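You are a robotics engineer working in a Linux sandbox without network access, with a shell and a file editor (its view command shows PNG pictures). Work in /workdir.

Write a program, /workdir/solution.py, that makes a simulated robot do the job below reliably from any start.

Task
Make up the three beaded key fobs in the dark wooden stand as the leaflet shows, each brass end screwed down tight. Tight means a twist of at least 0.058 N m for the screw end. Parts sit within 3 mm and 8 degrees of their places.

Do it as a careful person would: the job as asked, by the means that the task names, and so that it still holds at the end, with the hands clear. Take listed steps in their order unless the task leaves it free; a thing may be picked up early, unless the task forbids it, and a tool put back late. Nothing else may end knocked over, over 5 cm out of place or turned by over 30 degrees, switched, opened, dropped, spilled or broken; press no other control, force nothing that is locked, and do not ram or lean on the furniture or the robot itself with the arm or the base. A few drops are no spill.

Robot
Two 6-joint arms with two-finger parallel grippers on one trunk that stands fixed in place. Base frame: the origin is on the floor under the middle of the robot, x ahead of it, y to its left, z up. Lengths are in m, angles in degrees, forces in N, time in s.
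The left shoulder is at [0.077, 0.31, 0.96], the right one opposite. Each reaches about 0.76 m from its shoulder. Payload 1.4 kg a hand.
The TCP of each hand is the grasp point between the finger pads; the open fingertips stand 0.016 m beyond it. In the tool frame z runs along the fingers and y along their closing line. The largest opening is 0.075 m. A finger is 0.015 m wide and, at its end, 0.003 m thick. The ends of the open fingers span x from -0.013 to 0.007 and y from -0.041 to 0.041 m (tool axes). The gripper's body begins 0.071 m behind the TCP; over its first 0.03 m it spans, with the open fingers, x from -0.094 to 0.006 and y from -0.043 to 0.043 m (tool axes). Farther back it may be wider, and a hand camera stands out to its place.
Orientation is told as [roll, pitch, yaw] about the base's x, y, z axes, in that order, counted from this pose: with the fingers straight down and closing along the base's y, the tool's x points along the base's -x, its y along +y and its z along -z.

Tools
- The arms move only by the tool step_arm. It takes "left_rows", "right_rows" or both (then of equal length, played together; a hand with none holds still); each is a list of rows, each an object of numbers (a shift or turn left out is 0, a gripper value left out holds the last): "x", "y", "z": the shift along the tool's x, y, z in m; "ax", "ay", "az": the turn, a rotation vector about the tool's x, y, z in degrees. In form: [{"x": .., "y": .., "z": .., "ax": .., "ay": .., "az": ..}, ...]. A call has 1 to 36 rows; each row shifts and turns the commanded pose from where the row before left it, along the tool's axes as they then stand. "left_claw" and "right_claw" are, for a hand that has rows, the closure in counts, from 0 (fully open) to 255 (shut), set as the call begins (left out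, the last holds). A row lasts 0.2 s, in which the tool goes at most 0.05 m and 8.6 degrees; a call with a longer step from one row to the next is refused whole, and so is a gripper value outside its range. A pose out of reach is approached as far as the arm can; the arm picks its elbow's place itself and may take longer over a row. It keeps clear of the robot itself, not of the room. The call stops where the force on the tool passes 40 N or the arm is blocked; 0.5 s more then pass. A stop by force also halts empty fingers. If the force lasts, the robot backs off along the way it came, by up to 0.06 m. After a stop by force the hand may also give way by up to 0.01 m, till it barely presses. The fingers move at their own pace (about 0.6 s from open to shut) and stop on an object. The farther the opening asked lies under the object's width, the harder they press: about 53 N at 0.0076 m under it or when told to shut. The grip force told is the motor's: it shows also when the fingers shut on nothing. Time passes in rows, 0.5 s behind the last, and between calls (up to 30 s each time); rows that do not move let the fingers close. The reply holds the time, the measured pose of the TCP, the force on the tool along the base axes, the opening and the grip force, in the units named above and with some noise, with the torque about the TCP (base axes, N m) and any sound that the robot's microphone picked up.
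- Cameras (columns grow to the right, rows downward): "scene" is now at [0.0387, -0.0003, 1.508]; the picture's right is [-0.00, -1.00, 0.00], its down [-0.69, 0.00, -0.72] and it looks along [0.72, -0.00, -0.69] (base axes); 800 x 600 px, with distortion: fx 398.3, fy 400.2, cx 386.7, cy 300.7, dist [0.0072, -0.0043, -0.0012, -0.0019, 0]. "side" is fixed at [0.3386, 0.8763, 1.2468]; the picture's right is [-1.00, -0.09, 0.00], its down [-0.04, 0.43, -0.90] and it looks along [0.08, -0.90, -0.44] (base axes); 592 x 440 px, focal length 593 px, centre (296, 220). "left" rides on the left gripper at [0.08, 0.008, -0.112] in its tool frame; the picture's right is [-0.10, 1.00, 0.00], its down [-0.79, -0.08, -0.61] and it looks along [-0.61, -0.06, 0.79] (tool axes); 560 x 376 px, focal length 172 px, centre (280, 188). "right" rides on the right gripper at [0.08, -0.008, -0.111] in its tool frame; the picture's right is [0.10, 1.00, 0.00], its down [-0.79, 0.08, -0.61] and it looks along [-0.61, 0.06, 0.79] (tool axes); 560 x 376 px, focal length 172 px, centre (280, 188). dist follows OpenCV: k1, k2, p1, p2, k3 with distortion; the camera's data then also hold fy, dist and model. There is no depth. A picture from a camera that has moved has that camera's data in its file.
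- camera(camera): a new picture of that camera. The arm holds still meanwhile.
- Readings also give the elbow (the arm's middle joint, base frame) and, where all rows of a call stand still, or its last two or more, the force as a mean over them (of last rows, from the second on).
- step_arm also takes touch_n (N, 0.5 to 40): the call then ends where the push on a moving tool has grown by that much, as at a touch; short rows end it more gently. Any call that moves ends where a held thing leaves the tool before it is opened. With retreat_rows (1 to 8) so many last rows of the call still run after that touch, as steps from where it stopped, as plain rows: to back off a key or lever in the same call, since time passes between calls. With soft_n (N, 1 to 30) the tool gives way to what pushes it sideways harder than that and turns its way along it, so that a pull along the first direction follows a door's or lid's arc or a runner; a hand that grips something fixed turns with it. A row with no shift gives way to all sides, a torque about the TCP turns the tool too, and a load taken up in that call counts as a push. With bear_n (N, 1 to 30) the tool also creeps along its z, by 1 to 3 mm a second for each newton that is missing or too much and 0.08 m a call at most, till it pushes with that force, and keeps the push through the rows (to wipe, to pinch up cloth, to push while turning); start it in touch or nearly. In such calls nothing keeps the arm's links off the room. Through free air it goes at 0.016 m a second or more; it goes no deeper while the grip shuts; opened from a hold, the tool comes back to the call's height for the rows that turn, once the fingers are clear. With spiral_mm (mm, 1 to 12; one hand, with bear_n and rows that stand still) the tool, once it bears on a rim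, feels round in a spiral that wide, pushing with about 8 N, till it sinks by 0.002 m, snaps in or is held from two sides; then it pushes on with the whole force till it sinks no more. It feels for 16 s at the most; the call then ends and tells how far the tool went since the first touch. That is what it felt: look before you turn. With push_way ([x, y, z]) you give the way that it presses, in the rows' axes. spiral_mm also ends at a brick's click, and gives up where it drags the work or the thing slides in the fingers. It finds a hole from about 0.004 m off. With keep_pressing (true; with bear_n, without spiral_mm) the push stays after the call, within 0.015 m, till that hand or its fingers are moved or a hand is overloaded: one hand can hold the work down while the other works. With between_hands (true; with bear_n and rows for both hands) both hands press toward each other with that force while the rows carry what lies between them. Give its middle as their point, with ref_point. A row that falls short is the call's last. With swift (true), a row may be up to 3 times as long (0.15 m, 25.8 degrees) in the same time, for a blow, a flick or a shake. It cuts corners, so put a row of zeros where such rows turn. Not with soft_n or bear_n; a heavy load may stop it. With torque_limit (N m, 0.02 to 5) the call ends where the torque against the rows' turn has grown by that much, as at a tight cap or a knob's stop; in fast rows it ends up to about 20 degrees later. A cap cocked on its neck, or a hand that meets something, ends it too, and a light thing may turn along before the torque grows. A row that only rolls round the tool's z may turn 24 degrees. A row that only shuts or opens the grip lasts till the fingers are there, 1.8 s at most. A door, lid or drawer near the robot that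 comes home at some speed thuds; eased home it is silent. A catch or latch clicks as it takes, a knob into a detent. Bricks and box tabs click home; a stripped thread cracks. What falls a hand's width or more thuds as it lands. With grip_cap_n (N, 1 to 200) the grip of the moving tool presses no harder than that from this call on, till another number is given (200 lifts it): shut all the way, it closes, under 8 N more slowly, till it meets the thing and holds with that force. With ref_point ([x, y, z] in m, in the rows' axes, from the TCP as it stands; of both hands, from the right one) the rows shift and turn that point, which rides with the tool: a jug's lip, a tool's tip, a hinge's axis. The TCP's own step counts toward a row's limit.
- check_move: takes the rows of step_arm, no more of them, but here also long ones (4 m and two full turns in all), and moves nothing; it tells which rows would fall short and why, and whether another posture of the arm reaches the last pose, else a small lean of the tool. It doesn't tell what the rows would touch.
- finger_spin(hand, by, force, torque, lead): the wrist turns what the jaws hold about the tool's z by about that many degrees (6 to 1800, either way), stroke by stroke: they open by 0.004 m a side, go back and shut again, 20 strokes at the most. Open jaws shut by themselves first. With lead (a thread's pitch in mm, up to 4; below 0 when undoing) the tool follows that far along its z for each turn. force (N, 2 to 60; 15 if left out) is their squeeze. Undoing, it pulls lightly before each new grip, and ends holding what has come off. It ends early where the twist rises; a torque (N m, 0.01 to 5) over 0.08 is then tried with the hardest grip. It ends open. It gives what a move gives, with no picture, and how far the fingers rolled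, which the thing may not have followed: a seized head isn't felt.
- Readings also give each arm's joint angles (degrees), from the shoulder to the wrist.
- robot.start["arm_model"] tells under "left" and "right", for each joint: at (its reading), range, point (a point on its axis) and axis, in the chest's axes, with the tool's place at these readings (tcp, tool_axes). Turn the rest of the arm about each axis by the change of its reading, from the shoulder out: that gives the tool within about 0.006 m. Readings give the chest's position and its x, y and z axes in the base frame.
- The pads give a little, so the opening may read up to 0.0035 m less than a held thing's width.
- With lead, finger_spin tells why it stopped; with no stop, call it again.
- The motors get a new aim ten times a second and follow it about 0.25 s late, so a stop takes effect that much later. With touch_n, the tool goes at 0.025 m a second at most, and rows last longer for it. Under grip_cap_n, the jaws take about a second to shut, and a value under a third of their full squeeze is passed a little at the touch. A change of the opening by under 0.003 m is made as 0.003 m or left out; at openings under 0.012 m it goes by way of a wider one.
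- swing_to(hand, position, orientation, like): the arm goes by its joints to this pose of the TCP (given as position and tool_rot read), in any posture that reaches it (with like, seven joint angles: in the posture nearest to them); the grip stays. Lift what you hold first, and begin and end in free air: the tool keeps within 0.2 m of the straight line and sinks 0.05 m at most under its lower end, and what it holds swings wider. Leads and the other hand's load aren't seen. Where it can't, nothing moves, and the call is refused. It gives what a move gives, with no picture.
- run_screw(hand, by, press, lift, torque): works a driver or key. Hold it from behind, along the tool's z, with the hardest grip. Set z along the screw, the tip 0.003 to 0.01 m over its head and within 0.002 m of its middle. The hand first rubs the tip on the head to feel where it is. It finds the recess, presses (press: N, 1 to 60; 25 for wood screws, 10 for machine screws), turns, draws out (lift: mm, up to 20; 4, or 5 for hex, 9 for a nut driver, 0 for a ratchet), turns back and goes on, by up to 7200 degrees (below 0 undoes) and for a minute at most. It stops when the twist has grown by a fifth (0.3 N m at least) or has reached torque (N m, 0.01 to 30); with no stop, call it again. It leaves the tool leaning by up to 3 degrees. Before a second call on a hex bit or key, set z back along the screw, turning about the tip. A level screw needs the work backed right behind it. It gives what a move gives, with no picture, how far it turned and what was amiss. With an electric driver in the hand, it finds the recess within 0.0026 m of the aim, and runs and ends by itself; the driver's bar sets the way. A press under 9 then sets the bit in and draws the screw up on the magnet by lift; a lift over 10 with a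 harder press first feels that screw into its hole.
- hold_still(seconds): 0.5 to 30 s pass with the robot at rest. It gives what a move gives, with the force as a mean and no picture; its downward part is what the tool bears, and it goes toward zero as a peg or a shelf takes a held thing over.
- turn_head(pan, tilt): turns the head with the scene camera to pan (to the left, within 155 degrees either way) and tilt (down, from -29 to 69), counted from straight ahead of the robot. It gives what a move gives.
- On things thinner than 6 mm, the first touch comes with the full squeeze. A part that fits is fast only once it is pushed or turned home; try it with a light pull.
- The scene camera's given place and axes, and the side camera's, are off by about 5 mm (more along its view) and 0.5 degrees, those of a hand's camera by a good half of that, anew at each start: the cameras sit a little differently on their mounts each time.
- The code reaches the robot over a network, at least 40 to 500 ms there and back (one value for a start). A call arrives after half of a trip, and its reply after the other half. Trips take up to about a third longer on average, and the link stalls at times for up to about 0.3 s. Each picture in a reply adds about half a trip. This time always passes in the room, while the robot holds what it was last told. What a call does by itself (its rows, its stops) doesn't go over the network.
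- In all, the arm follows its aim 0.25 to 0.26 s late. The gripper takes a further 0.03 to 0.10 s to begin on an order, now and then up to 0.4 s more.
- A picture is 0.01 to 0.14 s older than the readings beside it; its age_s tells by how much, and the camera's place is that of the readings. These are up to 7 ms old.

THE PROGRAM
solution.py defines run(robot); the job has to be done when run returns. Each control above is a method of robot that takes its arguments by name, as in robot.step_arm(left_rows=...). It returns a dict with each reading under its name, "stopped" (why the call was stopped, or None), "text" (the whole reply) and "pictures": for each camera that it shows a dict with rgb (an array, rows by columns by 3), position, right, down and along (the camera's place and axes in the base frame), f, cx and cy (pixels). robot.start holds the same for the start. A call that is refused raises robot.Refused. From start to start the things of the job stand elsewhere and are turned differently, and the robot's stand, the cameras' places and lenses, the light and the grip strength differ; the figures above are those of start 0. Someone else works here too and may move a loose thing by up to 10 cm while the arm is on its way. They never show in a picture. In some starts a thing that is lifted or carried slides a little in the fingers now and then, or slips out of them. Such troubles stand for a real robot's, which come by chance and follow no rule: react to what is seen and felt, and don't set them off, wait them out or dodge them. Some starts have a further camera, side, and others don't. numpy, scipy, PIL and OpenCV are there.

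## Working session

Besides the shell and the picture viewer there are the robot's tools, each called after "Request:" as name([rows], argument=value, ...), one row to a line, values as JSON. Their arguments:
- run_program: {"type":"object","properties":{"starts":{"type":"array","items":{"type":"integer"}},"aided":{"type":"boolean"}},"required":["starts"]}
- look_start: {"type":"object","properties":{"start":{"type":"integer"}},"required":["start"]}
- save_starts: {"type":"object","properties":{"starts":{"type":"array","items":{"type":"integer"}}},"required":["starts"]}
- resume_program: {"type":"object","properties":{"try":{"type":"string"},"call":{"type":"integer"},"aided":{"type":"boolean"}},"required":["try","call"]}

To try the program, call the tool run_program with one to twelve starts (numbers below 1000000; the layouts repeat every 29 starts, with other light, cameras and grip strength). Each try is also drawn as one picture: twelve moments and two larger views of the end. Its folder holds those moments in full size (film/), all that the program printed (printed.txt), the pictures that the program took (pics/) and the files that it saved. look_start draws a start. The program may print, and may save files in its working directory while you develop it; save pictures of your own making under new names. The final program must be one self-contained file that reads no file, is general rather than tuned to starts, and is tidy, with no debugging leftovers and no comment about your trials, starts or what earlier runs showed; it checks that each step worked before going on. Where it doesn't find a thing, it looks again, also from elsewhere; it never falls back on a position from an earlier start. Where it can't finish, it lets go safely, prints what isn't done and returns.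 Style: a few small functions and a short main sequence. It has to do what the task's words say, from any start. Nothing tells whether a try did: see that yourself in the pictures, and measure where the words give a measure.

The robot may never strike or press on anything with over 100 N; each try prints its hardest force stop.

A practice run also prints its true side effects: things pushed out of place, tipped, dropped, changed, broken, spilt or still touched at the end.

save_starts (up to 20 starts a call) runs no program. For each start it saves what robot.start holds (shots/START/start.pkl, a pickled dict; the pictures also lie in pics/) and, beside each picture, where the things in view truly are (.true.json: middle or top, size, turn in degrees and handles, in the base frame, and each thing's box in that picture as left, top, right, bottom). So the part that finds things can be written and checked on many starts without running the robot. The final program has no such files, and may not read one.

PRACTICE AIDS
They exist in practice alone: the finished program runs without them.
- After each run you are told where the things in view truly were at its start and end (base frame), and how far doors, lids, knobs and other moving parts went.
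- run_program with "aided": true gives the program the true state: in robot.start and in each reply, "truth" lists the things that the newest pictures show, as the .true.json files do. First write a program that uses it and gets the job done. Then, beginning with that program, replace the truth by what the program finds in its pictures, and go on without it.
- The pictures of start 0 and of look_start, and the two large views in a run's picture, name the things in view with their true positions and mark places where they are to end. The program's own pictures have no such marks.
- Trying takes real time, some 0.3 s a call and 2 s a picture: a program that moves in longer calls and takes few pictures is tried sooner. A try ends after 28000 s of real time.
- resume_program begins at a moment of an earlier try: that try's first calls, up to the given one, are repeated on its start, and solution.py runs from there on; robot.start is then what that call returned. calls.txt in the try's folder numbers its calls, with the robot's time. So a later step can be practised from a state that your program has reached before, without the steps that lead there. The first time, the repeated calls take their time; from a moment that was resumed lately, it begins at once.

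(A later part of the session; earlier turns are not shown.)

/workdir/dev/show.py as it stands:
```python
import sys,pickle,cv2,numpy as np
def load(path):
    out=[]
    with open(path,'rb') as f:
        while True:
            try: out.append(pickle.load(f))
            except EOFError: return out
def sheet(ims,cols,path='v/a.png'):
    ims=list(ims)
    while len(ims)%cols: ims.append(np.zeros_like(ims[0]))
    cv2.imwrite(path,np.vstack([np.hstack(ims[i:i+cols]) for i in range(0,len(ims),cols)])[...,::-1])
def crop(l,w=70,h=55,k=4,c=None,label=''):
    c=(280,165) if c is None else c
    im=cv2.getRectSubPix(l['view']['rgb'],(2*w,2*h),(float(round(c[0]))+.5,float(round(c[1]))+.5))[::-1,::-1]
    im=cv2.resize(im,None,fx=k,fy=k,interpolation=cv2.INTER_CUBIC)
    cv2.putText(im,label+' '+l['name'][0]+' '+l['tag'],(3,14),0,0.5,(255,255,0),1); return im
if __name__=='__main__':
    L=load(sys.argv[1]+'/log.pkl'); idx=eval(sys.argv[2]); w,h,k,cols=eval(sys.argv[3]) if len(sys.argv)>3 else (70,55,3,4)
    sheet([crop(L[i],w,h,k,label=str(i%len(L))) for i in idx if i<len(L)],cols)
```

```bash
cd /workdir; cat src/b_pictures.py src/c_parts.py
```

```text
# ---------------------------------------------------------------- pictures

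class View:
    """A picture with its camera's pose."""

    def __init__(self, picture):
        self.rgb, self.at = picture['rgb'], np.array(picture['position'])
        u, _, v = np.linalg.svd(np.array([picture['right'], picture['down'], picture['along']]).T)
        self.rot = u @ v
        self.focal = np.array([picture['f'], picture.get('fy', picture['f'])])
        self.centre = np.array([picture['cx'], picture['cy']]) - 0.5
        self.lens = np.array(picture.get('dist', np.zeros(5)))
        self.image = cv2.GaussianBlur(self.rgb.astype(np.float32), (0, 0), 0.5)

    def pixel(self, points):
        d = (np.asarray(points) - self.at) @ self.rot
        x, y = np.moveaxis(d[..., :2] / np.maximum(d[..., 2:], 1e-4), -1, 0)
        if self.lens.any():
            k1, k2, p1, p2, k3 = self.lens
            r = np.minimum(x * x + y * y, 2.0)
            gain = 1 + k1 * r + k2 * r * r + k3 * r ** 3
            x, y = x * gain + 2 * p1 * x * y + p2 * (r + 2 * x * x), y * gain + p1 * (r + 2 * y * y) + 2 * p2 * x * y
        return np.stack([x, y], -1) * self.focal + self.centre

    def rays(self, uv):
        xy = (np.asarray(uv) - self.centre) / self.focal
        return np.concatenate([xy, np.ones_like(xy[..., :1])], -1)

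    def sample(self, uv):
        """Colours at a table of pixel places; black outside the picture."""
        return cv2.remap(self.image, uv.astype(np.float32), None, cv2.INTER_CUBIC).clip(0)

    def from_above(self, z, centre, half, step):
        """The picture's logarithm laid onto a level plane, and the place of each of its pixels."""
        ticks = [c + np.arange(-round(h / step), round(h / step) + 1) * step for c, h in zip(centre, half)]
        points = np.stack(np.broadcast_arrays(ticks[0][:, None], ticks[1], z), -1)
        return np.log(self.sample(self.pixel(points)) + 8), points


def mat_lines(view):
    """Rays to points on the mat's grid lines, the coordinate that each line fixes, and weights."""
    grey, soft = cv2.GaussianBlur(view.image.mean(2), (0, 0), 0.5), cv2.GaussianBlur(view.image, (0, 0), 2.0)
    level, log = soft.mean(2) + 8, np.log(soft + 8)
    edge = np.abs(cv2.Sobel(log, -1, 1, 0)).max(2) + np.abs(cv2.Sobel(log, -1, 0, 1)).max(2)
    v, u = np.mgrid[:grey.shape[0], :grey.shape[1]].astype(np.float32)
    rays = view.rays(np.stack([u, v], -1)).astype(np.float32)
    near = -rays @ view.rot[2] > (view.at[2] - MAT_Z) / 0.45 * np.linalg.norm(rays, axis=2)
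    plain, warm = near & (ndi.maximum_filter(edge, 3) < 0.28) & (level > 35), log[..., 0] - log[..., 2]
    plain[:3] = plain[-3:] = plain[:, :3] = plain[:, -3:] = False
    plain &= warm < np.percentile(np.r_[warm[plain], 0], 10) + 0.14
    fine = (grey - cv2.GaussianBlur(grey, (0, 0), 2.0)) / level * plain
    found = []
    for axis in (0, 1):
        along = (view.rot[1 - axis, :2] - rays[..., :2] * view.rot[1 - axis, 2]).astype(np.float32)
        tx, ty = cv2.split(along / (np.linalg.norm(along, axis=2, keepdims=True) + 1e-9))
        ridge = sum(cv2.remap(fine, u + k * tx, v + k * ty, cv2.INTER_LINEAR) for k in np.linspace(-9, 9, 13).tolist()) / 13
        low, high = (cv2.remap(ridge, u - k * ty, v + k * tx, cv2.INTER_CUBIC) for k in (-1, 1))
        floor = max(0.003, -np.percentile(np.r_[ridge[plain], 0], 10))
        top = plain & (ridge > floor) & (ridge > low) & (ridge > high)
        shift = 0.5 * (high - low)[top] / (2 * ridge - low - high)[top]
        found.append(np.c_[view.rays(np.c_[u[top] - shift * ty[top], v[top] + shift * tx[top]]),
                           np.full(top.sum(), axis), np.minimum(ridge[top] / floor - 0.7, 2.0) / 2])
    found = np.vstack(found)
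    return found[:, :3], found[:, 3].astype(int), found[:, 4]


def line_direction(rays, weights, axis):
    """The way that one family of grid lines runs, searched round the base axis."""
    rays = rays / np.linalg.norm(rays, axis=1)[:, None]

    def sharpness(tip):
        angle = np.arctan2(rays[:, axis] - tip[0] * rays[:, 1 - axis], tip[1] * rays[:, 1 - axis] - rays[:, 2])
        return (np.diff(np.convolve(np.bincount(((angle + 3.2) * bins).astype(int), weights, 3), [1, 2, 1])) ** 2).sum()

    best = np.zeros(2)
    for step, count, bins in ((0.75, 12, 215), (0.2, 4, 345)):
        steps = np.radians(np.arange(-count, count + 1) * step)
        best = max(best + np.stack(np.meshgrid(steps, steps), -1).reshape(-1, 2), key=sharpness)
    way = np.ones(3)
    way[axis], way[2] = best
    return way / np.linalg.norm(way)


def seek_mat(view, origin):
    """A copy of a view whose pose is degrees and centimetres off, set onto the nearest fit of the grid."""
    view = copy.copy(view)
    rays, axis, weights = mat_lines(view)
    along_y, along_x = (line_direction(rays[axis == a] @ view.rot.T, weights[axis == a], a) for a in (0, 1))
    u, _, v = np.linalg.svd(np.array([along_x, along_y, np.cross(along_x, along_y)]))
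    view.rot = u @ v @ view.rot
    rays, axis, weights = mat_lines(view)
    rays = rays @ view.rot.T
    heights = view.at[2] - MAT_Z + np.arange(-0.025, 0.025, 0.0004)
    waves = np.array([np.exp(2j * np.pi / MAT_PITCH[a] * np.outer(heights, rays[axis == a, a] / -rays[axis == a, 2]))
                      @ weights[axis == a] for a in (0, 1)])
    best = np.abs(waves).sum(0).argmax()
    xy = origin - np.angle(waves[:, best]) / (2 * np.pi) * MAT_PITCH
    view.at = np.r_[xy + np.round((view.at[:2] - xy) / MAT_PITCH) * MAT_PITCH, MAT_Z + heights[best]]
    return view


def fit_mat(view, origin):
    """A copy of a view with its pose fitted to the grid, that pose's covariance and the share of points that fit."""
    view = copy.copy(view)
    rays, axis, weights = mat_lines(view)
    across, rows, moved = np.eye(3)[axis], np.arange(len(axis)), np.zeros(6)
    prior = np.diag(np.r_[[0.02] * 3, [0.004] * 3] ** -2) * 5
    for width in (3, 3, 2, 2, 1.5, 1.2, 1, 1):
        way, height = rays @ view.rot.T, view.at[2] - MAT_Z
        hit = view.at[axis] - way[rows, axis] * height / np.minimum(way[:, 2], -1e-3)
        line = origin[axis] + np.round((hit - origin[axis]) / MAT_PITCH[axis]) * MAT_PITCH[axis]
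        normal = across * height + np.outer(line - view.at[axis], EZ)
        scale = view.focal[0] / (np.linalg.norm((normal @ view.rot)[:, :2], axis=1) + 1e-9)
        miss = (normal * way).sum(1) * scale
        slope = np.c_[np.cross(way, normal), -across[:, :2] * way[:, 2:], way[rows, axis]] * scale[:, None]
        usable = weights * (-0.025 * way[:, 2] * scale > 6)
        trust = usable / (1 + (miss / width) ** 2) ** 2
        info = slope.T @ (slope * trust[:, None]) + prior
        step = -np.linalg.solve(info, slope.T @ (trust * miss) + prior @ moved)
        view.rot, view.at, moved = turn(step[:3]) @ view.rot, view.at + step[3:], moved + step
    view.spread, view.share = 5 * np.linalg.inv(info), trust.sum() / (usable.sum() + 60)
    return view


def find_stand(view, centre, half):
    """The middle of the dark stand, by its wood and its white dot; None if it does not show."""
    log, points = view.from_above(STAND_TOP, centre, np.add(half, (0.04, 0.13)), 0.001)
    red = log[..., 0] - log[..., 1]
    wood, white = cv2.blur(np.clip((red - 0.15) / 0.15, 0, 1), (250, 64)), log.mean(2) - red
    dot = cv2.GaussianBlur(white, (0, 0), 3) - cv2.GaussianBlur(white, (0, 0), 8)
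    score = (wood ** 2 * np.roll(dot, -np.round(STAND_DOT * 1000).astype(int), (0, 1)))[40:-40, 130:-130]
    return points[40:-40, 130:-130, :2].reshape(-1, 2)[score.argmax()] if score.max() > 0.3 else None


def find_fingertips(views, near):
    """The pixels of the fingers' ends, which stay dark while the background changes."""
    grey, tips = np.percentile([view.image.mean(2) for view in views], 80, axis=0).astype(np.float32), []
    for uv in near:
        patch = cv2.resize(cv2.getRectSubPix(grey, (31, 31), uv.tolist()), None, fx=8, fy=8, interpolation=cv2.INTER_CUBIC)
        labels, _ = ndi.label(patch < np.percentile(patch, [3, 60]).mean())
        rows, columns = np.nonzero(labels == np.bincount(labels[-1], minlength=2)[1:].argmax() + 1)
        tips.append(uv + (np.array([columns[rows < rows.min() + 16].mean(), rows.min()]) + 0.5) / 8 - 15.5)
    return np.array(tips)


# ---------------------------------------------------------------- parts

def lathe(radius, low, high, bottom=0.0, top=0.0):
    """Points on an upright round body whose rims are rounded off."""
    rim, ring = np.linspace(0, np.pi / 2, 5), np.linspace(0, 2 * np.pi, 32, endpoint=False)
    r = np.r_[radius - bottom + bottom * np.sin(rim), radius - top + top * np.cos(rim)][:, None]
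    z = np.r_[low + bottom - bottom * np.cos(rim), high - top + top * np.sin(rim)][:, None]
    return np.stack(np.broadcast_arrays(r * np.cos(ring), r * np.sin(ring), z), -1).reshape(-1, 3)


def slot_outline(yaw):
    return [np.array([[x, y, 0] for x in (-0.0017, 0.0017) for y in (-0.0075, 0.0075)]) @ turn(EZ * np.radians(yaw)).T]


# A shape: its convex pieces, its height, the gap that the fingers read on it, and how high the fingertips take it.
Shape = collections.namedtuple('Shape', 'name pieces height gap hold')
BARREL = Shape('barrel', [lathe(.0081, 0, .0155, .0032, .0032), lathe(.0027, .0152, .0152)], .015, .0156, .0035)
DISC = Shape('disc', [lathe(.0102, 0, .0105, .003, .003), lathe(.0027, .0102, .0102)], .010, .0196, .0025)
END = Shape('end', [lathe(.0078, 0, .0155, .0018, .0053)], .0155, .0152, .005)
BAR = Shape('bar', [lathe(.0063, .018, .0215, 0, .001), lathe(.0018, .026, .090)], .090, .003, .055)
BAR_HEAD = [np.vstack([BAR.pieces[0], lathe(.007, 0, .018, .006) * [0.2, 1, 1]]), lathe(.0018, .026, .046)]

# Logarithms of red and of blue over green, and of brightness, all against the mat.
COLOURS = {'black': (0.09, -0.08, -0.4), 'white': (0.06, -0.06, 0.5), 'red': (0.8, -0.13, -0.35),
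           'orange': (0.8, -0.42, -0.3), 'brown': (0.36, -0.34, -0.4), 'yellow': (0.22, -0.92, 0.0),
           'green': (-0.22, -0.52, -0.45), 'blue': (-0.19, 0.48, -0.45), 'purple': (0.33, 0.42, -0.3)}
Blob = collections.namedtuple('Blob', 'xy colour ground strength')


def outline(view, points):
    """Pixels about evenly spread round a convex piece, and the outward normals there."""
    uv = view.pixel(points)
    hull = uv[cv2.convexHull(uv.astype(np.float32), returnPoints=False)[:, 0]]
    hull = np.r_[hull, hull[:1]]
    along = np.r_[0, np.cumsum(np.linalg.norm(np.diff(hull, axis=0), axis=1))]
    stops = np.linspace(0, along[-1], int(np.clip(along[-1], 8, 60)), endpoint=False)
    edge = np.c_[np.interp(stops, along, hull[:, 0]), np.interp(stops, along, hull[:, 1])]
    way = np.roll(edge, -1, 0) - np.roll(edge, 1, 0)
    return edge, way[:, ::-1] * [1, -1] / (np.linalg.norm(way, axis=1)[:, None] + 1e-9)


def contrast(view, pieces, foot, offsets, probe=0.8):
    """How sharply a shape's outline shows in a picture, for each offset from its foot."""
    scores = []
    for piece in pieces:
        middle, (edge, normal) = foot + piece.mean(0), outline(view, foot + piece)
        uv = edge + (view.pixel(middle + offsets) - view.pixel(middle))[:, None]
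        outer, inner = (view.sample(uv + way * probe * normal) + 25 for way in (1, -1))
        scores.append(np.sqrt(np.linalg.norm(np.log(outer / inner), axis=2).clip(0, 0.8)))
    return np.hstack(scores).mean(1)


def locate(views, pieces, guess, reach, axes=(EX, EY)):
    """The foot near a guess, along two axes, at which the outline fits the pictures best, and how well."""
    foot = np.array(guess, float)
    for half, step, probe in ((reach, 0.001, 1.2), (0.002, 0.0004, 0.8), (0.0004, 0.0001, 0.8)):
        ticks = np.arange(-round(half / step), round(half / step) + 1) * step
        offsets = np.stack(np.meshgrid(ticks, ticks), -1).reshape(-1, 2) @ np.array(axes)
        scores = np.mean([contrast(view, pieces, foot, offsets, probe) for view in views], 0)
        foot += offsets[scores.argmax()]
    return foot, scores.max()


def tint(log):
    return np.stack([log[..., 0] - log[..., 1], log[..., 2] - log[..., 1], log.mean(-1)], -1)


def mat_tint(view, stand):
    """The tint of the mat, which is the bluest large thing in view."""
    tints = tint(view.from_above(MAT_Z, stand, MAT_HALF, 0.005)[0]).reshape(-1, 3)
    tints = tints[tints[:, 2] > 3.9]
    warm = tints[:, 0] - tints[:, 1]
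    return np.median(tints[warm <= np.percentile(warm, 40)], 0)


def colour_name(colour):
    """The nearest named colour, and how far off it is."""
    misses = {name: np.linalg.norm((colour - value) / (0.1, 0.13, 0.35)) for name, value in COLOURS.items()}
    return min(misses.items(), key=lambda item: item[1])


def side_colour(view, shape, foot, stand):
    """The tint of a standing part, a little below its middle."""
    ring = foot + lathe(0.004, 0.3 * shape.height, 0.3 * shape.height)[:32]
    return np.median(tint(np.log(view.sample(view.pixel(ring)[None])[0] + 8)), 0) - mat_tint(view, stand)


def ring_mean(image, inner, outer):
    x, y = np.mgrid[-14:15, -14:15] * SURVEY_STEP
    kernel = (np.abs(np.hypot(x / 1.15, y) - (inner + outer) / 2) <= (outer - inner) / 2).astype(np.float32)
    return cv2.filter2D(image, -1, kernel / kernel.sum())


def find_blobs(view, stand):
    """Bead-sized spots that stand out from an even ground."""
    log, points = view.from_above(0.751, stand - (0.03, 0), (0.21, MAT_HALF[1]), SURVEY_STEP)
    tints = (tint(log) - mat_tint(view, stand)).astype(np.float32)
    ground, square = ring_mean(tints, 0.013, 0.017), (tints ** 2).sum(2)
    level = (ground ** 2).sum(2)
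    rough = np.sqrt((ring_mean(square, 0.013, 0.017) - level).clip(0))
    apart = np.sqrt((ring_mean(square, 0, 0.009) - 2 * (ring_mean(tints, 0, 0.009) * ground).sum(2) + level).clip(0))
    strength, colour = cv2.GaussianBlur(apart / (rough + 0.04), (0, 0), 1), ring_mean(tints, 0.0025, 0.0065)
    peaks = (strength == ndi.maximum_filter(strength, 13)) & (strength > 1.5)
    return [Blob(*values) for values in zip(points[peaks][:, :2], colour[peaks], ground[peaks], strength[peaks])]


def find_holder(view, stand):
    """The middle and the yaw of the light wooden holder, or None."""
    log, points = view.from_above(HOLDER_TOP, stand, MAT_HALF, SURVEY_STEP)
    tints = tint(log) - mat_tint(view, stand)
    wood = ((tints[..., 0] - tints[..., 1] > 0.38) & (tints[..., 2] > 0.05)).astype(np.uint8)
    round_brush = [cv2.getStructuringElement(cv2.MORPH_ELLIPSE, (size, size)) for size in (11, 19)]
    wood = cv2.morphologyEx(wood, cv2.MORPH_CLOSE, round_brush[0], borderType=cv2.BORDER_CONSTANT, borderValue=0)
    labels, count = ndi.label(cv2.morphologyEx(wood, cv2.MORPH_OPEN, round_brush[1], borderValue=0))
    for label in range(1, count + 1):
        middle, size, angle = cv2.minAreaRect(points[labels == label][:, :2].astype(np.float32) * 1000)
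        if np.abs(np.sort(size) - HOLDER_SIZE * 1000).max() < 14:
            return np.array(middle) / 1000, (angle + 90 * (size[0] > size[1]) + 90) % 180 - 90
    return None
```

```bash
cd /workdir; cat dev/debug.py dev/build.py dev/lab.py; ls runs runs/019 runs/019/* | head -80
```

```text
import pickle
np.set_printoptions(precision=2, suppress=True, linewidth=220)
CALLS, OFFS, OFFSET = [0], [], np.zeros(3)
def note(*a):
    a = [round(x, 4) if isinstance(x, float) else x for x in a]
    with open('notes.txt', 'a') as f:
        if TRACE: print('   trace', *TRACE, file=f); TRACE.clear()
        print(*a, file=f)
TRACE = []
def trace(arm, point, goal):
    p = arm.place_of(point)
    if goal is not None: TRACE.goal = goal
    TRACE.append('(%.1f %.1f %.1f|%.0f)' % (*((p - TRACE.goal) * 1000), arm.strain[2] * 1000))
class Trace(list): goal = 0
TRACE = Trace()
def dump(d):
    with open('log.pkl', 'ab') as f: pickle.dump(d, f)
def slim(view): return {k: v for k, v in view.__dict__.items() if k not in ('rgb', 'image')}
def record(arm, view, reply):
    view.truth, view.call = reply.get('truth'), CALLS[0]
    if arm.drift is not None and len(arm.sights) > 3 and len(OFFS) < 40 and arm.gap > 0.03:
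        for t in view.truth or []:
            g = np.r_[t['centre'][:2], TRAY_Z]; u = view.pixel(g)
            if t['name'].split()[0] not in ('bead', 'white') and t['foot_top_z'][0] < 0.746 and t['foot_top_z'][0] > 0.743 and np.linalg.norm(g - view.at) < 0.27 and 30 < u[0] < 530 and 20 < u[1] < 150:
                f, q = locate([view], (DISC if 'disc' in t['name'] else BARREL).pieces, g, 0.016)
                if q > 0.65: OFFS.append(f - g); OFFSET[:] = np.median(OFFS, 0)
    dump(dict(kind='look', name=arm.name, view=slim(view), q=arm.q, gap=arm.gap, held=arm.held, call=CALLS[0], fit=getattr(arm, 'last_fit', None)))
    f = getattr(arm, 'last_fit', (0, 0, 0))
    if arm.drift is None: note('  NOFIT #%d' % CALLS[0], arm.name, 'share %.2f odds %.0f' % f[:2], f[2])
def record_scene(bench):
    dump(dict(kind='scene', view=slim(bench.scene), call=CALLS[0], stand=bench.stand, truth=LAST[0].get('truth')))
    note('survey #%d' % CALLS[0], 'holder', bench.holder and (bench.holder[0] * 1000, round(bench.holder[1], 1)), ' '.join(n for n, _, _ in bench.beads()))
def report(what, arm, view, shape, foot, score, extra):
    T = [t for t in view.truth or [] if (shape.name == 'bar') == (t['name'] == 'bead bar')]; s = ''
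    if T and shape.name != 'end':
        t = min(T, key=lambda t: np.linalg.norm(np.r_[t['centre'][:2], t['foot_top_z'][0]] - foot))
        s = 'truth %s %s tilt %s' % (t['name'].split()[0], ((foot - OFFSET - np.r_[t['centre'][:2], t['foot_top_z'][0] + 0.0004]) * 1000).round(1), t['tilt'])
    dump(dict(kind='report', what=what, shape=shape.name, foot=foot, score=score, extra=extra, call=view.call))
    note(' ', what, '#%d' % view.call, shape.name, 'score %.2f' % score, (extra * 1000).round(1), s)
def show(plan, spot=None):
    note('plan', plan.arm.name, 'cost %.1f' % plan.cost, plan.source * 1000, 'headings %.0f %.0f tilt %.0f' % (heading_of(plan.first), heading_of(plan.second), tilt_of(plan.first)), 'hold', plan.hold, '' if spot is None else ('via', spot * 1000))
def store(bench, what):
    keep = lambda o, drop: {k: v for k, v in o.__dict__.items() if k not in drop}
    dump(dict(kind='store', what=what, call=CALLS[0], offset=OFFSET.copy(), bench=keep(bench, ('robot', 'arms', 'scene')), arms=[keep(a, ('robot', 'bench', 'reply')) for a in bench.arms]))
    note('call', CALLS[0], 'offset', OFFSET * 1000, len(OFFS))
LAST = [None]
class Counted:
    def __init__(self, robot): self._robot = robot; self.start = robot.start; self.Refused = robot.Refused
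    def __getattr__(self, name):
        def call(**k):
            CALLS[0] += 1; LAST[0] = getattr(self._robot, name)(**k); return LAST[0]
        return call
_run = run
def run(robot): _run(Counted(robot))
_print = print
import sys,glob,re
src=''.join(open(f).read().rstrip('\n')+'\n\n\n' for f in sorted(glob.glob('/workdir/src/*.py'))).rstrip('\n')+'\n'
if 'final' in sys.argv: src=''.join(l for l in src.splitlines(True) if '# DEBUG' not in l)
else: src+=open('/workdir/dev/debug.py').read()+''.join(open(f).read() for f in sys.argv[1:])
open('/workdir/solution.py','w').write(src); compile(src,'solution.py','exec'); print(len(src.splitlines()),'lines')
import sys,pickle,time,os; sys.path.insert(0,'dev')
from show import load, sheet
import glob
for f in sorted(glob.glob('src/[a-y]_*.py')): exec(compile(open(f).read(),f,'exec'))
np.set_printoptions(precision=4, suppress=True, linewidth=200)
def record(*a): pass
def note(*a): print(*a)
def mk(d):
    v=View.__new__(View); v.__dict__.update(d); v.image=cv2.GaussianBlur(v.rgb.astype(np.float32),(0,0),0.5); return v
def data(): return pickle.load(open('v/data.pkl','rb'))
def top(v,z,c,half,step,gain=1.0):
    log,P=v.from_above(z,c,half,step); im=(np.exp(log)-8).clip(0,255)
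    return (255*(im/255)**(1/gain)).astype(np.uint8)[::-1,::-1].copy()
def runlog(run): return load(f'runs/{run}/log.pkl')
def view_of(run,call,L=None):
    l=[l for l in (L or runlog(run)) if l['kind'] in('look','scene') and l['call']==call][0]
    cams=[int(x.split()[0]) for x in open(f'runs/{run}/calls.txt') if x.split()[-1]=='camera']; fs=sorted((f for f in glob.glob(f'runs/{run}/pics/*.png') if '/000_' not in f),key=lambda f:int(os.path.basename(f).split('_')[0]))
    f=fs[cams.index(call)-len(cams)]; return mk(dict(l['view'],rgb=cv2.imread(f)[...,::-1].copy()))
def crop(v,point,w=40,h=40,k=4,marks=(),label=''):
    c=np.round(v.pixel(point))+.5; im=cv2.resize(cv2.getRectSubPix(v.rgb,(2*w,2*h),tuple(c.tolist())),None,fx=k,fy=k,interpolation=cv2.INTER_CUBIC)
    for (pieces,foot),col in zip(marks,((255,0,0),(0,255,0),(0,255,255))):
        for p in pieces:
            for e in outline(v,foot+p)[0][::2]: cv2.circle(im,tuple(np.round((e-c+[w,h])*k-.5).astype(int).tolist()),1,col,-1)
    im=im[::-1,::-1].copy() if not v.lens.any() else im
    cv2.putText(im,str(label),(3,14),0,0.45,(255,255,0),1); return im
SH={s.name:s for s in (BAR,BARREL,DISC,END)}
def rep_crop(run,r,L,**k):
    v=view_of(run,r['call'],L); sh=SH[r['shape']]; pieces=slot_outline(0) if r['what'] in('socket','slot') else sh.pieces
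    foot=r['foot']-(BAR.height*EZ if r['what']=='rod' else 0)
    return crop(v,foot+(0.03 if sh is BAR and r['what']!='rod' else 0.075 if sh is BAR else 0.007)*EZ,marks=[(pieces,foot)],label='%s %d %s'%(run.split('t')[-1],r['call'],r['what']),**k)
runs:
002_start1
003_start0
004_start0
004_start11
005_start0
006_start0
006_start11
007_start0
008_start0
009_start0
010_start0
011_start0
012_start0
013_start0
014_start0
015_start0
016_start0
017_start1
017_start10
017_start11
017_start12
017_start2
017_start3
017_start4
017_start5
017_start6
017_start7
017_start8
017_start9
018_start0
018_start13
018_start2
018_start3
019_start0
019_start13
019_start2
019_start3ls: cannot access 'runs/019': No such file or directory
ls: cannot access 'runs/019/*': No such file or directory
```

```bash
cd /workdir; ls runs/019_start0; for s in 0 2; do echo "--- $s"; cut -c1-900 runs/019_start$s/notes.txt; done
```

```text
calls.txt
film
film.png
log.pkl
notes.txt
pics
printed.txt
solution.py
--- 0
===== finding the stand t 0.0 0.0
call 0 offset [0. 0. 0.] 0
  NOFIT #6 right share 0.00 odds 0 0
fingers right [-0.28 -0.04  0.68]
fingers left [-0.36 -0.59 -0.09]
===== bar 1 t 28.9 53.0
call 38 offset [0.7 3.6 0. ] 5
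survey #40 holder (array([469.93,  12.14]), 5.6) green orange yellow orange red blue black white white green black purple blue yellow brown
plan left cost 3.5 [473.99  62.79 744.5 ] headings -24 -30 tilt 37 hold 0.05 
  sight #43 bar score 0.69 [-0.3  0.3  0. ] truth bead [ 1.  -0.5  0.1] tilt 0
  sight #45 bar score 0.68 [-0.7  0.3  0. ] truth bead [ 0.6 -0.5  0.1] tilt 0
   trace (-1.1 0.7 14.2|1) (0.5 0.1 12.9|1) (-0.2 1.4 10.2|2) (-0.1 -0.0 8.6|2) (-0.3 -0.7 8.2|1) (-0.0 -0.0 5.9|1) (2.1 -1.2 5.7|0) (0.7 -0.4 4.3|-0) (-0.7 0.8 2.5|0) (-1.0 1.0 0.2|1)
held [35.07 -0.   54.57] aside -0.2568 gap 0.0027
  socket #60 bar score 0.89 [-0.9 -0.3 17. ] truth bead [  0.7  -2.8 -11.9] tilt 1
  in hand #64 bar score 0.68 [0.  0.3 2.6] truth bead [ 0.2 -0.4 -0.1] tilt 1
  in hand #66 bar score 0.67 [0.  0.3 1.1] truth bead [-0.3  0.  -0.3] tilt 0
  slot #66 bar score 0.89 [1.  0.3 0. ] truth bead [  1.3   0.7 -12. ] tilt 0
   trace (-0.9 0.1 22.8|-0) (0.4 0.1 20.1|1) (0.4 0.2 18.7|1) (0.1 0.1 17.1|1) (0.9 -0.6 17.1|0) (1.6 -0.5 16.7|-1) (-0.0 -0.5 15.8|-1) (1.8 -1.4 16.2|-3) (1.5 -1.1 16.1|-4) (1.6 -1.1 15.9|-5) (0.8 -0.2 15.7|-6) (0.9 -0.5 16.0|-8) (0.6 -1.1 15.7|-9) (0.8 -0.9 16.3|-11) (0.8 -0.1 15.7|-11)
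depth 0.2817 False
   trace (1.0 0.2 15.6|-11) (1.3 0.4 15.3|-11) (2.1 0.1 15.6|-11) (3.0 0.1 15.6|-11) (3.1 0.1 15.7|-11) (3.1 -0.1 16.0|-12) (3.1 -0.2 15.7|-11) (2.9 -0.8 15.6|-11) (2.7 -1.0 15.8|-11) (2.4 -0.7 16.1|-12) (1.2 -0.3 16.3|-12) (-0.1 0.5 15.7|-11) (-0.8 0.9 15.8|-11) (-0.7 1.0 15.6|-11) (-0.3 1.2 15.5|-11) (0.5 0.9 15.8|-11) (2.7 0.7 15.5|-11) (3.4 0.4 15.5|-11) (4.7 0.3 15.5|-11) (5.3 0.1 15.6|-11) (5.3 -0.1 16.3|-12) (5.1 -0.6 16.0|-12) (4.8 -0.9 15.9|-11) (4.7 -1.0 15.8|-11) (4.3 -0.9 16.1|-12) (3.8 -0.9 15.9|-11)
  in hand #112 bar score 0.71 [0.  0.3 5.9] truth bead [ 0.3 -0.6 -0.2] tilt 1
  in hand #114 bar score 0.67 [0.  0.5 1.5] truth bead [-1.  -0.1  0.3] tilt 0
  slot #114 bar score 0.89 [0.1 0.  0. ] truth bead [  1.4  -0.3 -11. ] tilt 0
   trace (1.8 -0.4 21.6|-1) (1.3 -0.2 20.6|-2) (-0.2 0.1 20.0|-2) (-0.1 -0.1 19.1|-3) (0.1 0.2 18.0|-3) (-0.7 -0.1 15.8|-2) (1.1 -0.7 16.6|-4) (1.0 -0.7 15.9|-5) (0.8 -1.1 15.7|-6) (1.1 -0.7 15.9|-7) (1.1 -0.3 15.4|-8) (1.3 -0.5 15.8|-10) (0.9 -0.3 15.5|-11) (1.0 -1.0 15.9|-12)
depth 0.106 False
   trace (1.0 -0.2 15.5|-12) (1.5 -0.3 15.4|-12) (3.5 -0.8 15.4|-12) (3.6 -0.8 15.8|-12) (3.3 -1.6 15.7|-12) (3.3 -1.8 15.7|-12) (3.3 -1.6 16.1|-13) (3.1 -1.7 15.7|-12) (2.8 -1.9 15.7|-12) (2.4 -1.7 15.4|-12) (2.5 -1.1 15.4|-12) (2.6 -1.1 15.3|-12) (2.9 -1.1 15.3|-12) (3.1 -0.9 15.1|-12) (4.0 -0.7 15.5|-12) (5.0 -1.2 15.4|-12) (5.5 -1.3 15.9|-12) (5.4 -1.2 15.6|-12) (5.5 -1.4 16.1|-13) (4.8 -2.4 15.7|-12) (4.5 -2.4 15.8|-12) (3.9 -2.5 16.0|-12) (2.6 -2.6 16.1|-12)
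  in hand #156 bar score 0.72 [0.  0.1 2.1] truth bead [-0.3 -0.5  0.2] tilt 1
  in hand #158 bar score 0.68 [0.  0.5 2. ] truth bead [-0.9 -0.3 -0.1] tilt 0
  slot #158 bar score 0.89 [-0.1 -0.1  0. ] truth bead [ -0.7  -2.4 -10. ] tilt 0
   trace (-1.1 -0.4 21.5|1) (-0.5 0.3 19.1|2) (0.6 -0.1 19.3|1) (0.6 -1.1 18.6|0) (0.9 -0.2 18.4|-1) (0.5 0.2 17.0|-1) (0.4 -0.3 16.1|-1) (1.3 -0.2 16.4|-3) (1.3 -0.1 15.7|-3) (1.3 -0.2 16.0|-5) (0.8 -0.3 15.6|-6) (0.6 -0.1 15.7|-7) (1.3 -0.2 15.9|-9) (1.1 -0.5 15.8|-10) (1.1 -0.5 15.7|-11)
depth 0.3181 False
   trace (1.3 -0.6 15.7|-11) (2.3 -0.8 16.0|-12) (3.3 -0.7 15.4|-11) (3.7 -1.1 15.7|-11) (3.4 -1.2 15.8|-11) (3.5 -1.2 15.7|-11) (3.3 -1.7 15.9|-11) (3.2 -1.8 16.0|-11) (2.8 -1.9 15.7|-11) (-0.0 -0.4 15.2|-11) (-0.1 -0.4 15.8|-11) (0.0 -0.2 15.6|-11) (0.8 0.2 15.5|-11) (1.6 -0.1 15.5|-11) (3.6 -0.4 15.5|-11) (6.1 -1.1 15.2|-11) (6.1 -1.0 15.8|-11) (6.2 -1.1 15.7|-11) (5.9 -2.1 16.0|-11) (5.6 -2.0 16.0|-11) (5.6 -2.1 16.0|-11) (5.0 -1.9 16.2|-12)
  in hand #200 bar score 0.71 [0.  0.1 7.9] truth bead [-0.1  0.1  0.6] tilt 1
  in hand #202 bar score 0.68 [0.  0.3 1.5] truth bead [-0.1 -0.3  0.2] tilt 0
  slot #202 bar score 0.89 [-0.1 -0.2  0. ] truth bead [  0.2   0.4 -13. ] tilt 0
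   trace (1.5 -0.2 21.6|-4) (0.6 -0.7 20.2|-4) (0.0 -0.5 18.9|-4) (-0.5 0.6 17.3|-3) (-0.9 0.7 16.1|-3) (0.6 -0.1 15.1|-4) (0.7 -0.7 12.8|-3) (0.5 -0.6 12.4|-3) (1.1 -0.9 11.8|-4) (1.1 -1.0 11.9|-6) (1.1 -0.9 11.8|-7) (1.2 -1.0 11.7|-8) (1.7 -0.8 11.9|-9) (1.8 -0.9 11.5|-10) (1.7 -0.9 11.4|-12)
depth 4.6292 False
   trace (2.0 -0.2 11.4|-12) (1.9 -0.4 11.4|-12) (1.5 -1.2 11.3|-11) (1.5 -1.4 11.3|-12) (1.3 -1.6 11.0|-11) (1.4 -1.0 11.3|-11) (1.6 -0.9 11.5|-12) (2.3 -0.1 12.0|-12) (2.0 -0.2 11.5|-12) (2.0 0.5 11.3|-11) (2.1 0.2 11.2|-11) (1.9 -0.2 11.3|-11) (1.5 -1.0 11.3|-11) (1.5 -1.1 11.4|-12) (1.4 -1.5 11.2|-11) (1.3 -1.6 11.2|-11) (1.3 -1.8 11.3|-11)
TROUBLE bar 1 the bar does not go into its slot
--- 2
===== finding the stand t 0.0 0.0
call 0 offset [0. 0. 0.] 0
  NOFIT #16 right share 0.82 odds 832 [ -0.31   0.08  -0.11   0.24 -24.89   0.66]
fingers right [ 0.3  -0.37  0.37]
fingers left [0.64 0.62 0.63]
===== bar 1 t 28.8 52.8
call 38 offset [-5.05 -4.2   0.  ] 6
survey #40 holder (array([444.19, -20.42]), 1.5) orange green orange yellow white blue red black white green black yellow purple blue brown
plan right cost 4.4 [454.48 -70.17 744.5 ] headings 37 36 tilt 43 hold 0.05 
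  sight #43 bar score 0.64 [ 1.  -0.6  0. ] truth bead [2.5 0.4 0.1] tilt 0
  sight #45 bar score 0.67 [-1.7 -1.4  0. ] truth bead [-0.2 -0.4  0.1] tilt 0
   trace (1.1 -0.1 9.3|-0) (0.2 -0.3 7.5|0) (0.0 -0.3 6.5|-0) (-0.4 0.4 3.5|1) (-1.0 1.0 1.5|1) (0.5 0.3 0.9|0) (0.7 0.4 0.0|-0)
held [39.15 -0.   50.78] aside -0.2477 gap 0.0027
  socket #57 bar score 0.89 [-0.5 -0.1 17. ] truth bead [  2.3   1.5 -11.9] tilt 1
  in hand #61 bar score 0.68 [ 0.   0.1 -2.4] truth bead [-0.7 -1.   0.3] tilt 1
  in hand #63 bar score 0.72 [ 0.  -0.3  1.4] truth bead [-0.2 -0.3  0. ] tilt 0
  slot #63 bar score 0.89 [0.2 0.  0. ] truth bead [ -0.8  -0.8 -12. ] tilt 0
   trace (-0.8 -0.1 20.7|-1) (0.2 0.4 18.9|-0) (0.6 0.5 18.8|-1) (-0.2 -0.2 16.2|-0) (0.2 0.0 16.4|-2) (2.5 1.1 15.9|-2) (0.9 0.4 15.5|-3) (0.2 -0.0 15.4|-4) (1.8 0.8 15.8|-6) (0.8 0.5 15.1|-7) (1.0 0.6 15.2|-8) (1.1 0.9 15.6|-10) (0.6 0.8 15.2|-11) (0.9 0.8 15.4|-12)
depth 0.6009 False
   trace (1.0 0.4 15.4|-12) (2.2 0.6 15.2|-12) (2.5 0.4 15.1|-12) (4.8 1.1 14.9|-12) (5.4 1.5 15.7|-12) (5.2 1.9 15.4|-12) (4.7 2.2 15.6|-12) (4.7 2.2 15.9|-12) (3.7 2.3 15.5|-12) (2.8 1.9 15.7|-12) (0.8 1.7 15.7|-12) (-0.9 1.5 15.5|-12) (-2.0 0.3 13.3|-10) (-1.7 0.3 8.1|-6) (-1.7 0.4 6.6|-7) (-1.9 0.3 5.6|-7) (-1.6 0.4 4.8|-8) (-1.6 0.5 4.6|-9) (-1.8 0.4 4.1|-10) (-1.7 0.4 4.5|-12)
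depth 11.5033 False
   trace (-1.8 0.6 4.4|-12) (-1.9 1.0 4.4|-12) (-2.1 1.2 4.2|-12) (-1.9 1.4 4.4|-12) (-1.7 1.1 4.4|-12) (-1.3 0.7 4.4|-12) (-1.3 0.5 4.3|-12) (-1.0 0.0 4.6|-13) (-1.2 0.1 4.4|-12) (-1.4 0.6 4.2|-12) (-1.5 1.0 4.5|-12) (-1.7 1.3 4.5|-12) (-2.0 1.4 4.0|-12) (-2.1 1.4 4.3|-12) (-1.8 2.0 5.0|-13) (-1.8 1.9 4.8|-13) (-1.6 1.2 4.8|-13) (-1.0 0.4 4.6|-13) (-1.5 1.0 4.2|-12) (-1.2 0.6 4.3|-12) (-1.2 0.0 4.4|-12) (-0.8 -0.2 4.4|-12) (-0.6 -0.2 4.5|-12)
  in hand #126 bar score 0.72 [ 0.  -0.   1.3] truth bead [-0.2  0.1 -0. ] tilt 1
  in hand #128 bar score 0.73 [ 0.  -0.4  1.2] truth bead [ 0.3  0.4 -0.7] tilt 0
  slot #128 bar score 0.89 [-0.4  0.   0. ] truth bead [ -0.1  -0.8 -13. ] tilt 0
   trace (-0.3 -0.8 21.0|-0) (0.6 0.4 20.3|-1) (0.0 0.3 18.4|-0) (0.2 -0.2 16.9|-0) (-0.2 0.3 15.9|-0) (0.3 -0.2 15.6|-1) (0.1 -0.0 14.5|-2) (-0.2 0.6 13.4|-2) (-0.2 0.6 12.9|-3) (-0.2 0.6 11.3|-2) (0.0 1.0 12.0|-4) (-0.5 1.0 10.7|-4) (-0.0 0.8 11.3|-6) (-0.3 0.8 11.1|-7) (-0.2 0.9 11.2|-9) (-0.1 0.9 11.1|-10) (-0.3 0.9 11.0|-11) (-0.1 0.9 11.0|-12)
depth 5.0346 False
   trace (-0.3 1.0 10.8|-12) (-0.5 1.2 10.6|-12) (-0.7 1.9 11.2|-12) (-0.4 1.7 11.4|-13) (-0.0 1.2 10.8|-12) (0.2 0.6 11.1|-12) (0.3 0.3 10.6|-12) (-0.1 1.0 11.1|-12) (-0.2 1.0 10.8|-12) (-0.4 1.2 10.8|-12) (-0.1 1.5 10.6|-12) (-0.4 1.7 10.8|-12) (-0.4 1.9 10.9|-12) (-0.5 2.1 10.9|-12) (-0.6 2.1 11.0|-12) (-0.6 2.7 10.8|-12) (-0.4 2.3 10.8|-12) (-0.2 1.6 10.9|-12) (0.0 1.0 10.8|-12) (0.5 0.2 11.1|-12) (0.5 0.1 10.8|-12)
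  in hand #172 bar score 0.67 [0.  0.1 1.1] truth bead [ 0.1 -0.2  0.5] tilt 1
  in hand #174 bar score 0.71 [ 0.  -0.2  1.3] truth bead [ 0.1 -0.3  0.2] tilt 1
  slot #174 bar score 0.89 [0.2 0.  0. ] truth bead [  1.   -1.8 -13. ] tilt 1
   trace (-0.8 -1.6 19.3|-1) (-0.3 -0.8 18.3|-1) (2.3 0.4 19.6|-3) (0.0 0.2 16.4|-1) (-0.0 0.2 16.1|-2) (0.7 0.4 16.0|-4) (1.1 0.1 16.1|-5) (1.7 0.6 15.9|-6) (2.5 1.9 15.8|-7) (1.5 1.0 15.6|-8) (0.5 0.9 15.3|-9) (0.7 0.9 15.3|-11) (0.6 0.3 14.9|-11)
depth 1.102 False
   trace (0.7 0.4 15.2|-12) (1.9 0.5 15.2|-12) (2.7 1.0 15.1|-12) (2.8 1.1 15.2|-12) (2.8 1.2 15.6|-12) (2.5 1.6 15.4|-12) (2.3 1.7 15.4|-12) (1.9 2.1 15.5|-12) (0.3 1.5 15.4|-12) (-0.8 1.2 15.4|-12) (-2.3 0.5 15.2|-12) (-2.6 0.1 15.0|-12) (-2.2 -0.2 15.2|-12) (-2.1 -0.3 15.0|-12) (-1.2 -0.1 15.2|-12) (0.8 0.3 15.1|-12) (2.2 0.7 15.0|-12) (4.1 0.8 14.9|-11) (5.0 1.3 15.5|-12) (4.7 1.5 15.4|-12) (4.6 1.7 15.5|-12) (4.4 2.4 16.0|-13) (2.9 1.6 15.5|-12) (1.4 1.4 15.6|-12) (-0.2 0.7 15.8|-12) (-1.8 0.8 15.5|-12) (-4.3 -0.9 13.5|-10)
  in hand #219 bar score 0.70 [ 0.   0.1 -3.9] truth bead [-0.4  0.2  0.2] tilt 1
  in hand #221 bar score 0.74 [ 0.  -0.1  1.3] truth bead [ 0.1  0.  -0.2] tilt 1
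  slot #221 bar score 0.89 [-0.1  0.   0. ] truth bead [ -2.    1.2 -12. ] tilt 1
   trace (-0.0 -0.0 18.4|-1) (0.3 0.0 18.8|-2) (0.3 0.0 18.4|-3) (0.5 0.1 18.3|-4) (-0.9 0.6 15.7|-3) (1.9 1.6 15.8|-4) (1.9 0.9 14.7|-5) (1.6 -0.1 14.8|-6) (1.5 -0.0 14.8|-7) (2.3 -0.0 14.0|-8) (2.4 -0.0 13.9|-9) (2.3 -0.0 13.8|-10) (2.4 -0.1 12.8|-10) (2.5 -0.0 11.7|-11) (2.5 -0.0 11.2|-11)
depth 4.7885 False
   trace (2.3 -0.1 10.7|-11) (2.4 0.2 10.9|-11) (2.2 0.5 11.0|-11) (2.1 0.4 11.1|-11) (2.3 0.5 10.9|-11) (2.8 0.0 10.8|-11) (3.0 -0.5 11.0|-11) (2.8 -0.6 10.5|-11) (2.4 0.3 11.1|-11) (2.4 0.6 11.2|-11) (2.2 0.7 10.8|-11) (2.2 0.9 10.8|-11) (2.0 1.2 11.2|-11) (2.2 1.3 11.2|-11) (2.3 1.4 10.9|-11) (2.3 1.0 10.9|-11) (2.8 0.2 11.1|-11) (3.0 -0.1 10.9|-11) (3.0 -0.4 10.8|-11) (3.1 -0.7 9.6|-10) (3.1 -2.2 7.8|-8) (3.4 -2.2 5.8|-7) (3.4 -2.2 4.1|-7) (3.4 -2.1 3.8|-8) (3.4 -2.1 3.9|-10) (3.5 -2.1 3.7|-11)
depth 12.3137 False
   trace (3.0 -1.7 3.7|-11) (2.6 -0.7 3.6|-11) (2.8 -0.6 3.9|-11) (3.1 -1.3 3.9|-11) (3.2 -1.3 3.7|-11) (3.4 -1.5 3.6|-11) (3.4 -1.9 4.2|-12) (3.4 -1.9 3.8|-11) (3.5 -2.2 3.8|-11) (3.4 -1.6 3.2|-11) (3.4 -1.5 3.6|-11) (2.9 -1.0 3.7|-11) (2.7 -0.7 3.7|-11) (2.7 -0.2 3.4|-11) (2.6 -0.1 3.7|-11) (2.8 0.1 4.2|-12) (3.3 -0.9 3.5|-11) (3.4 -1.1 3.5|-11) (3.6 -1.0 3.8|-11) (3.7 -1.1 3.6|-11) (3.9 -1.6 3.4|-11) (3.5 -2.5 3.0|-10)
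TROUBLE bar 1 the bar does not go into its slot
```

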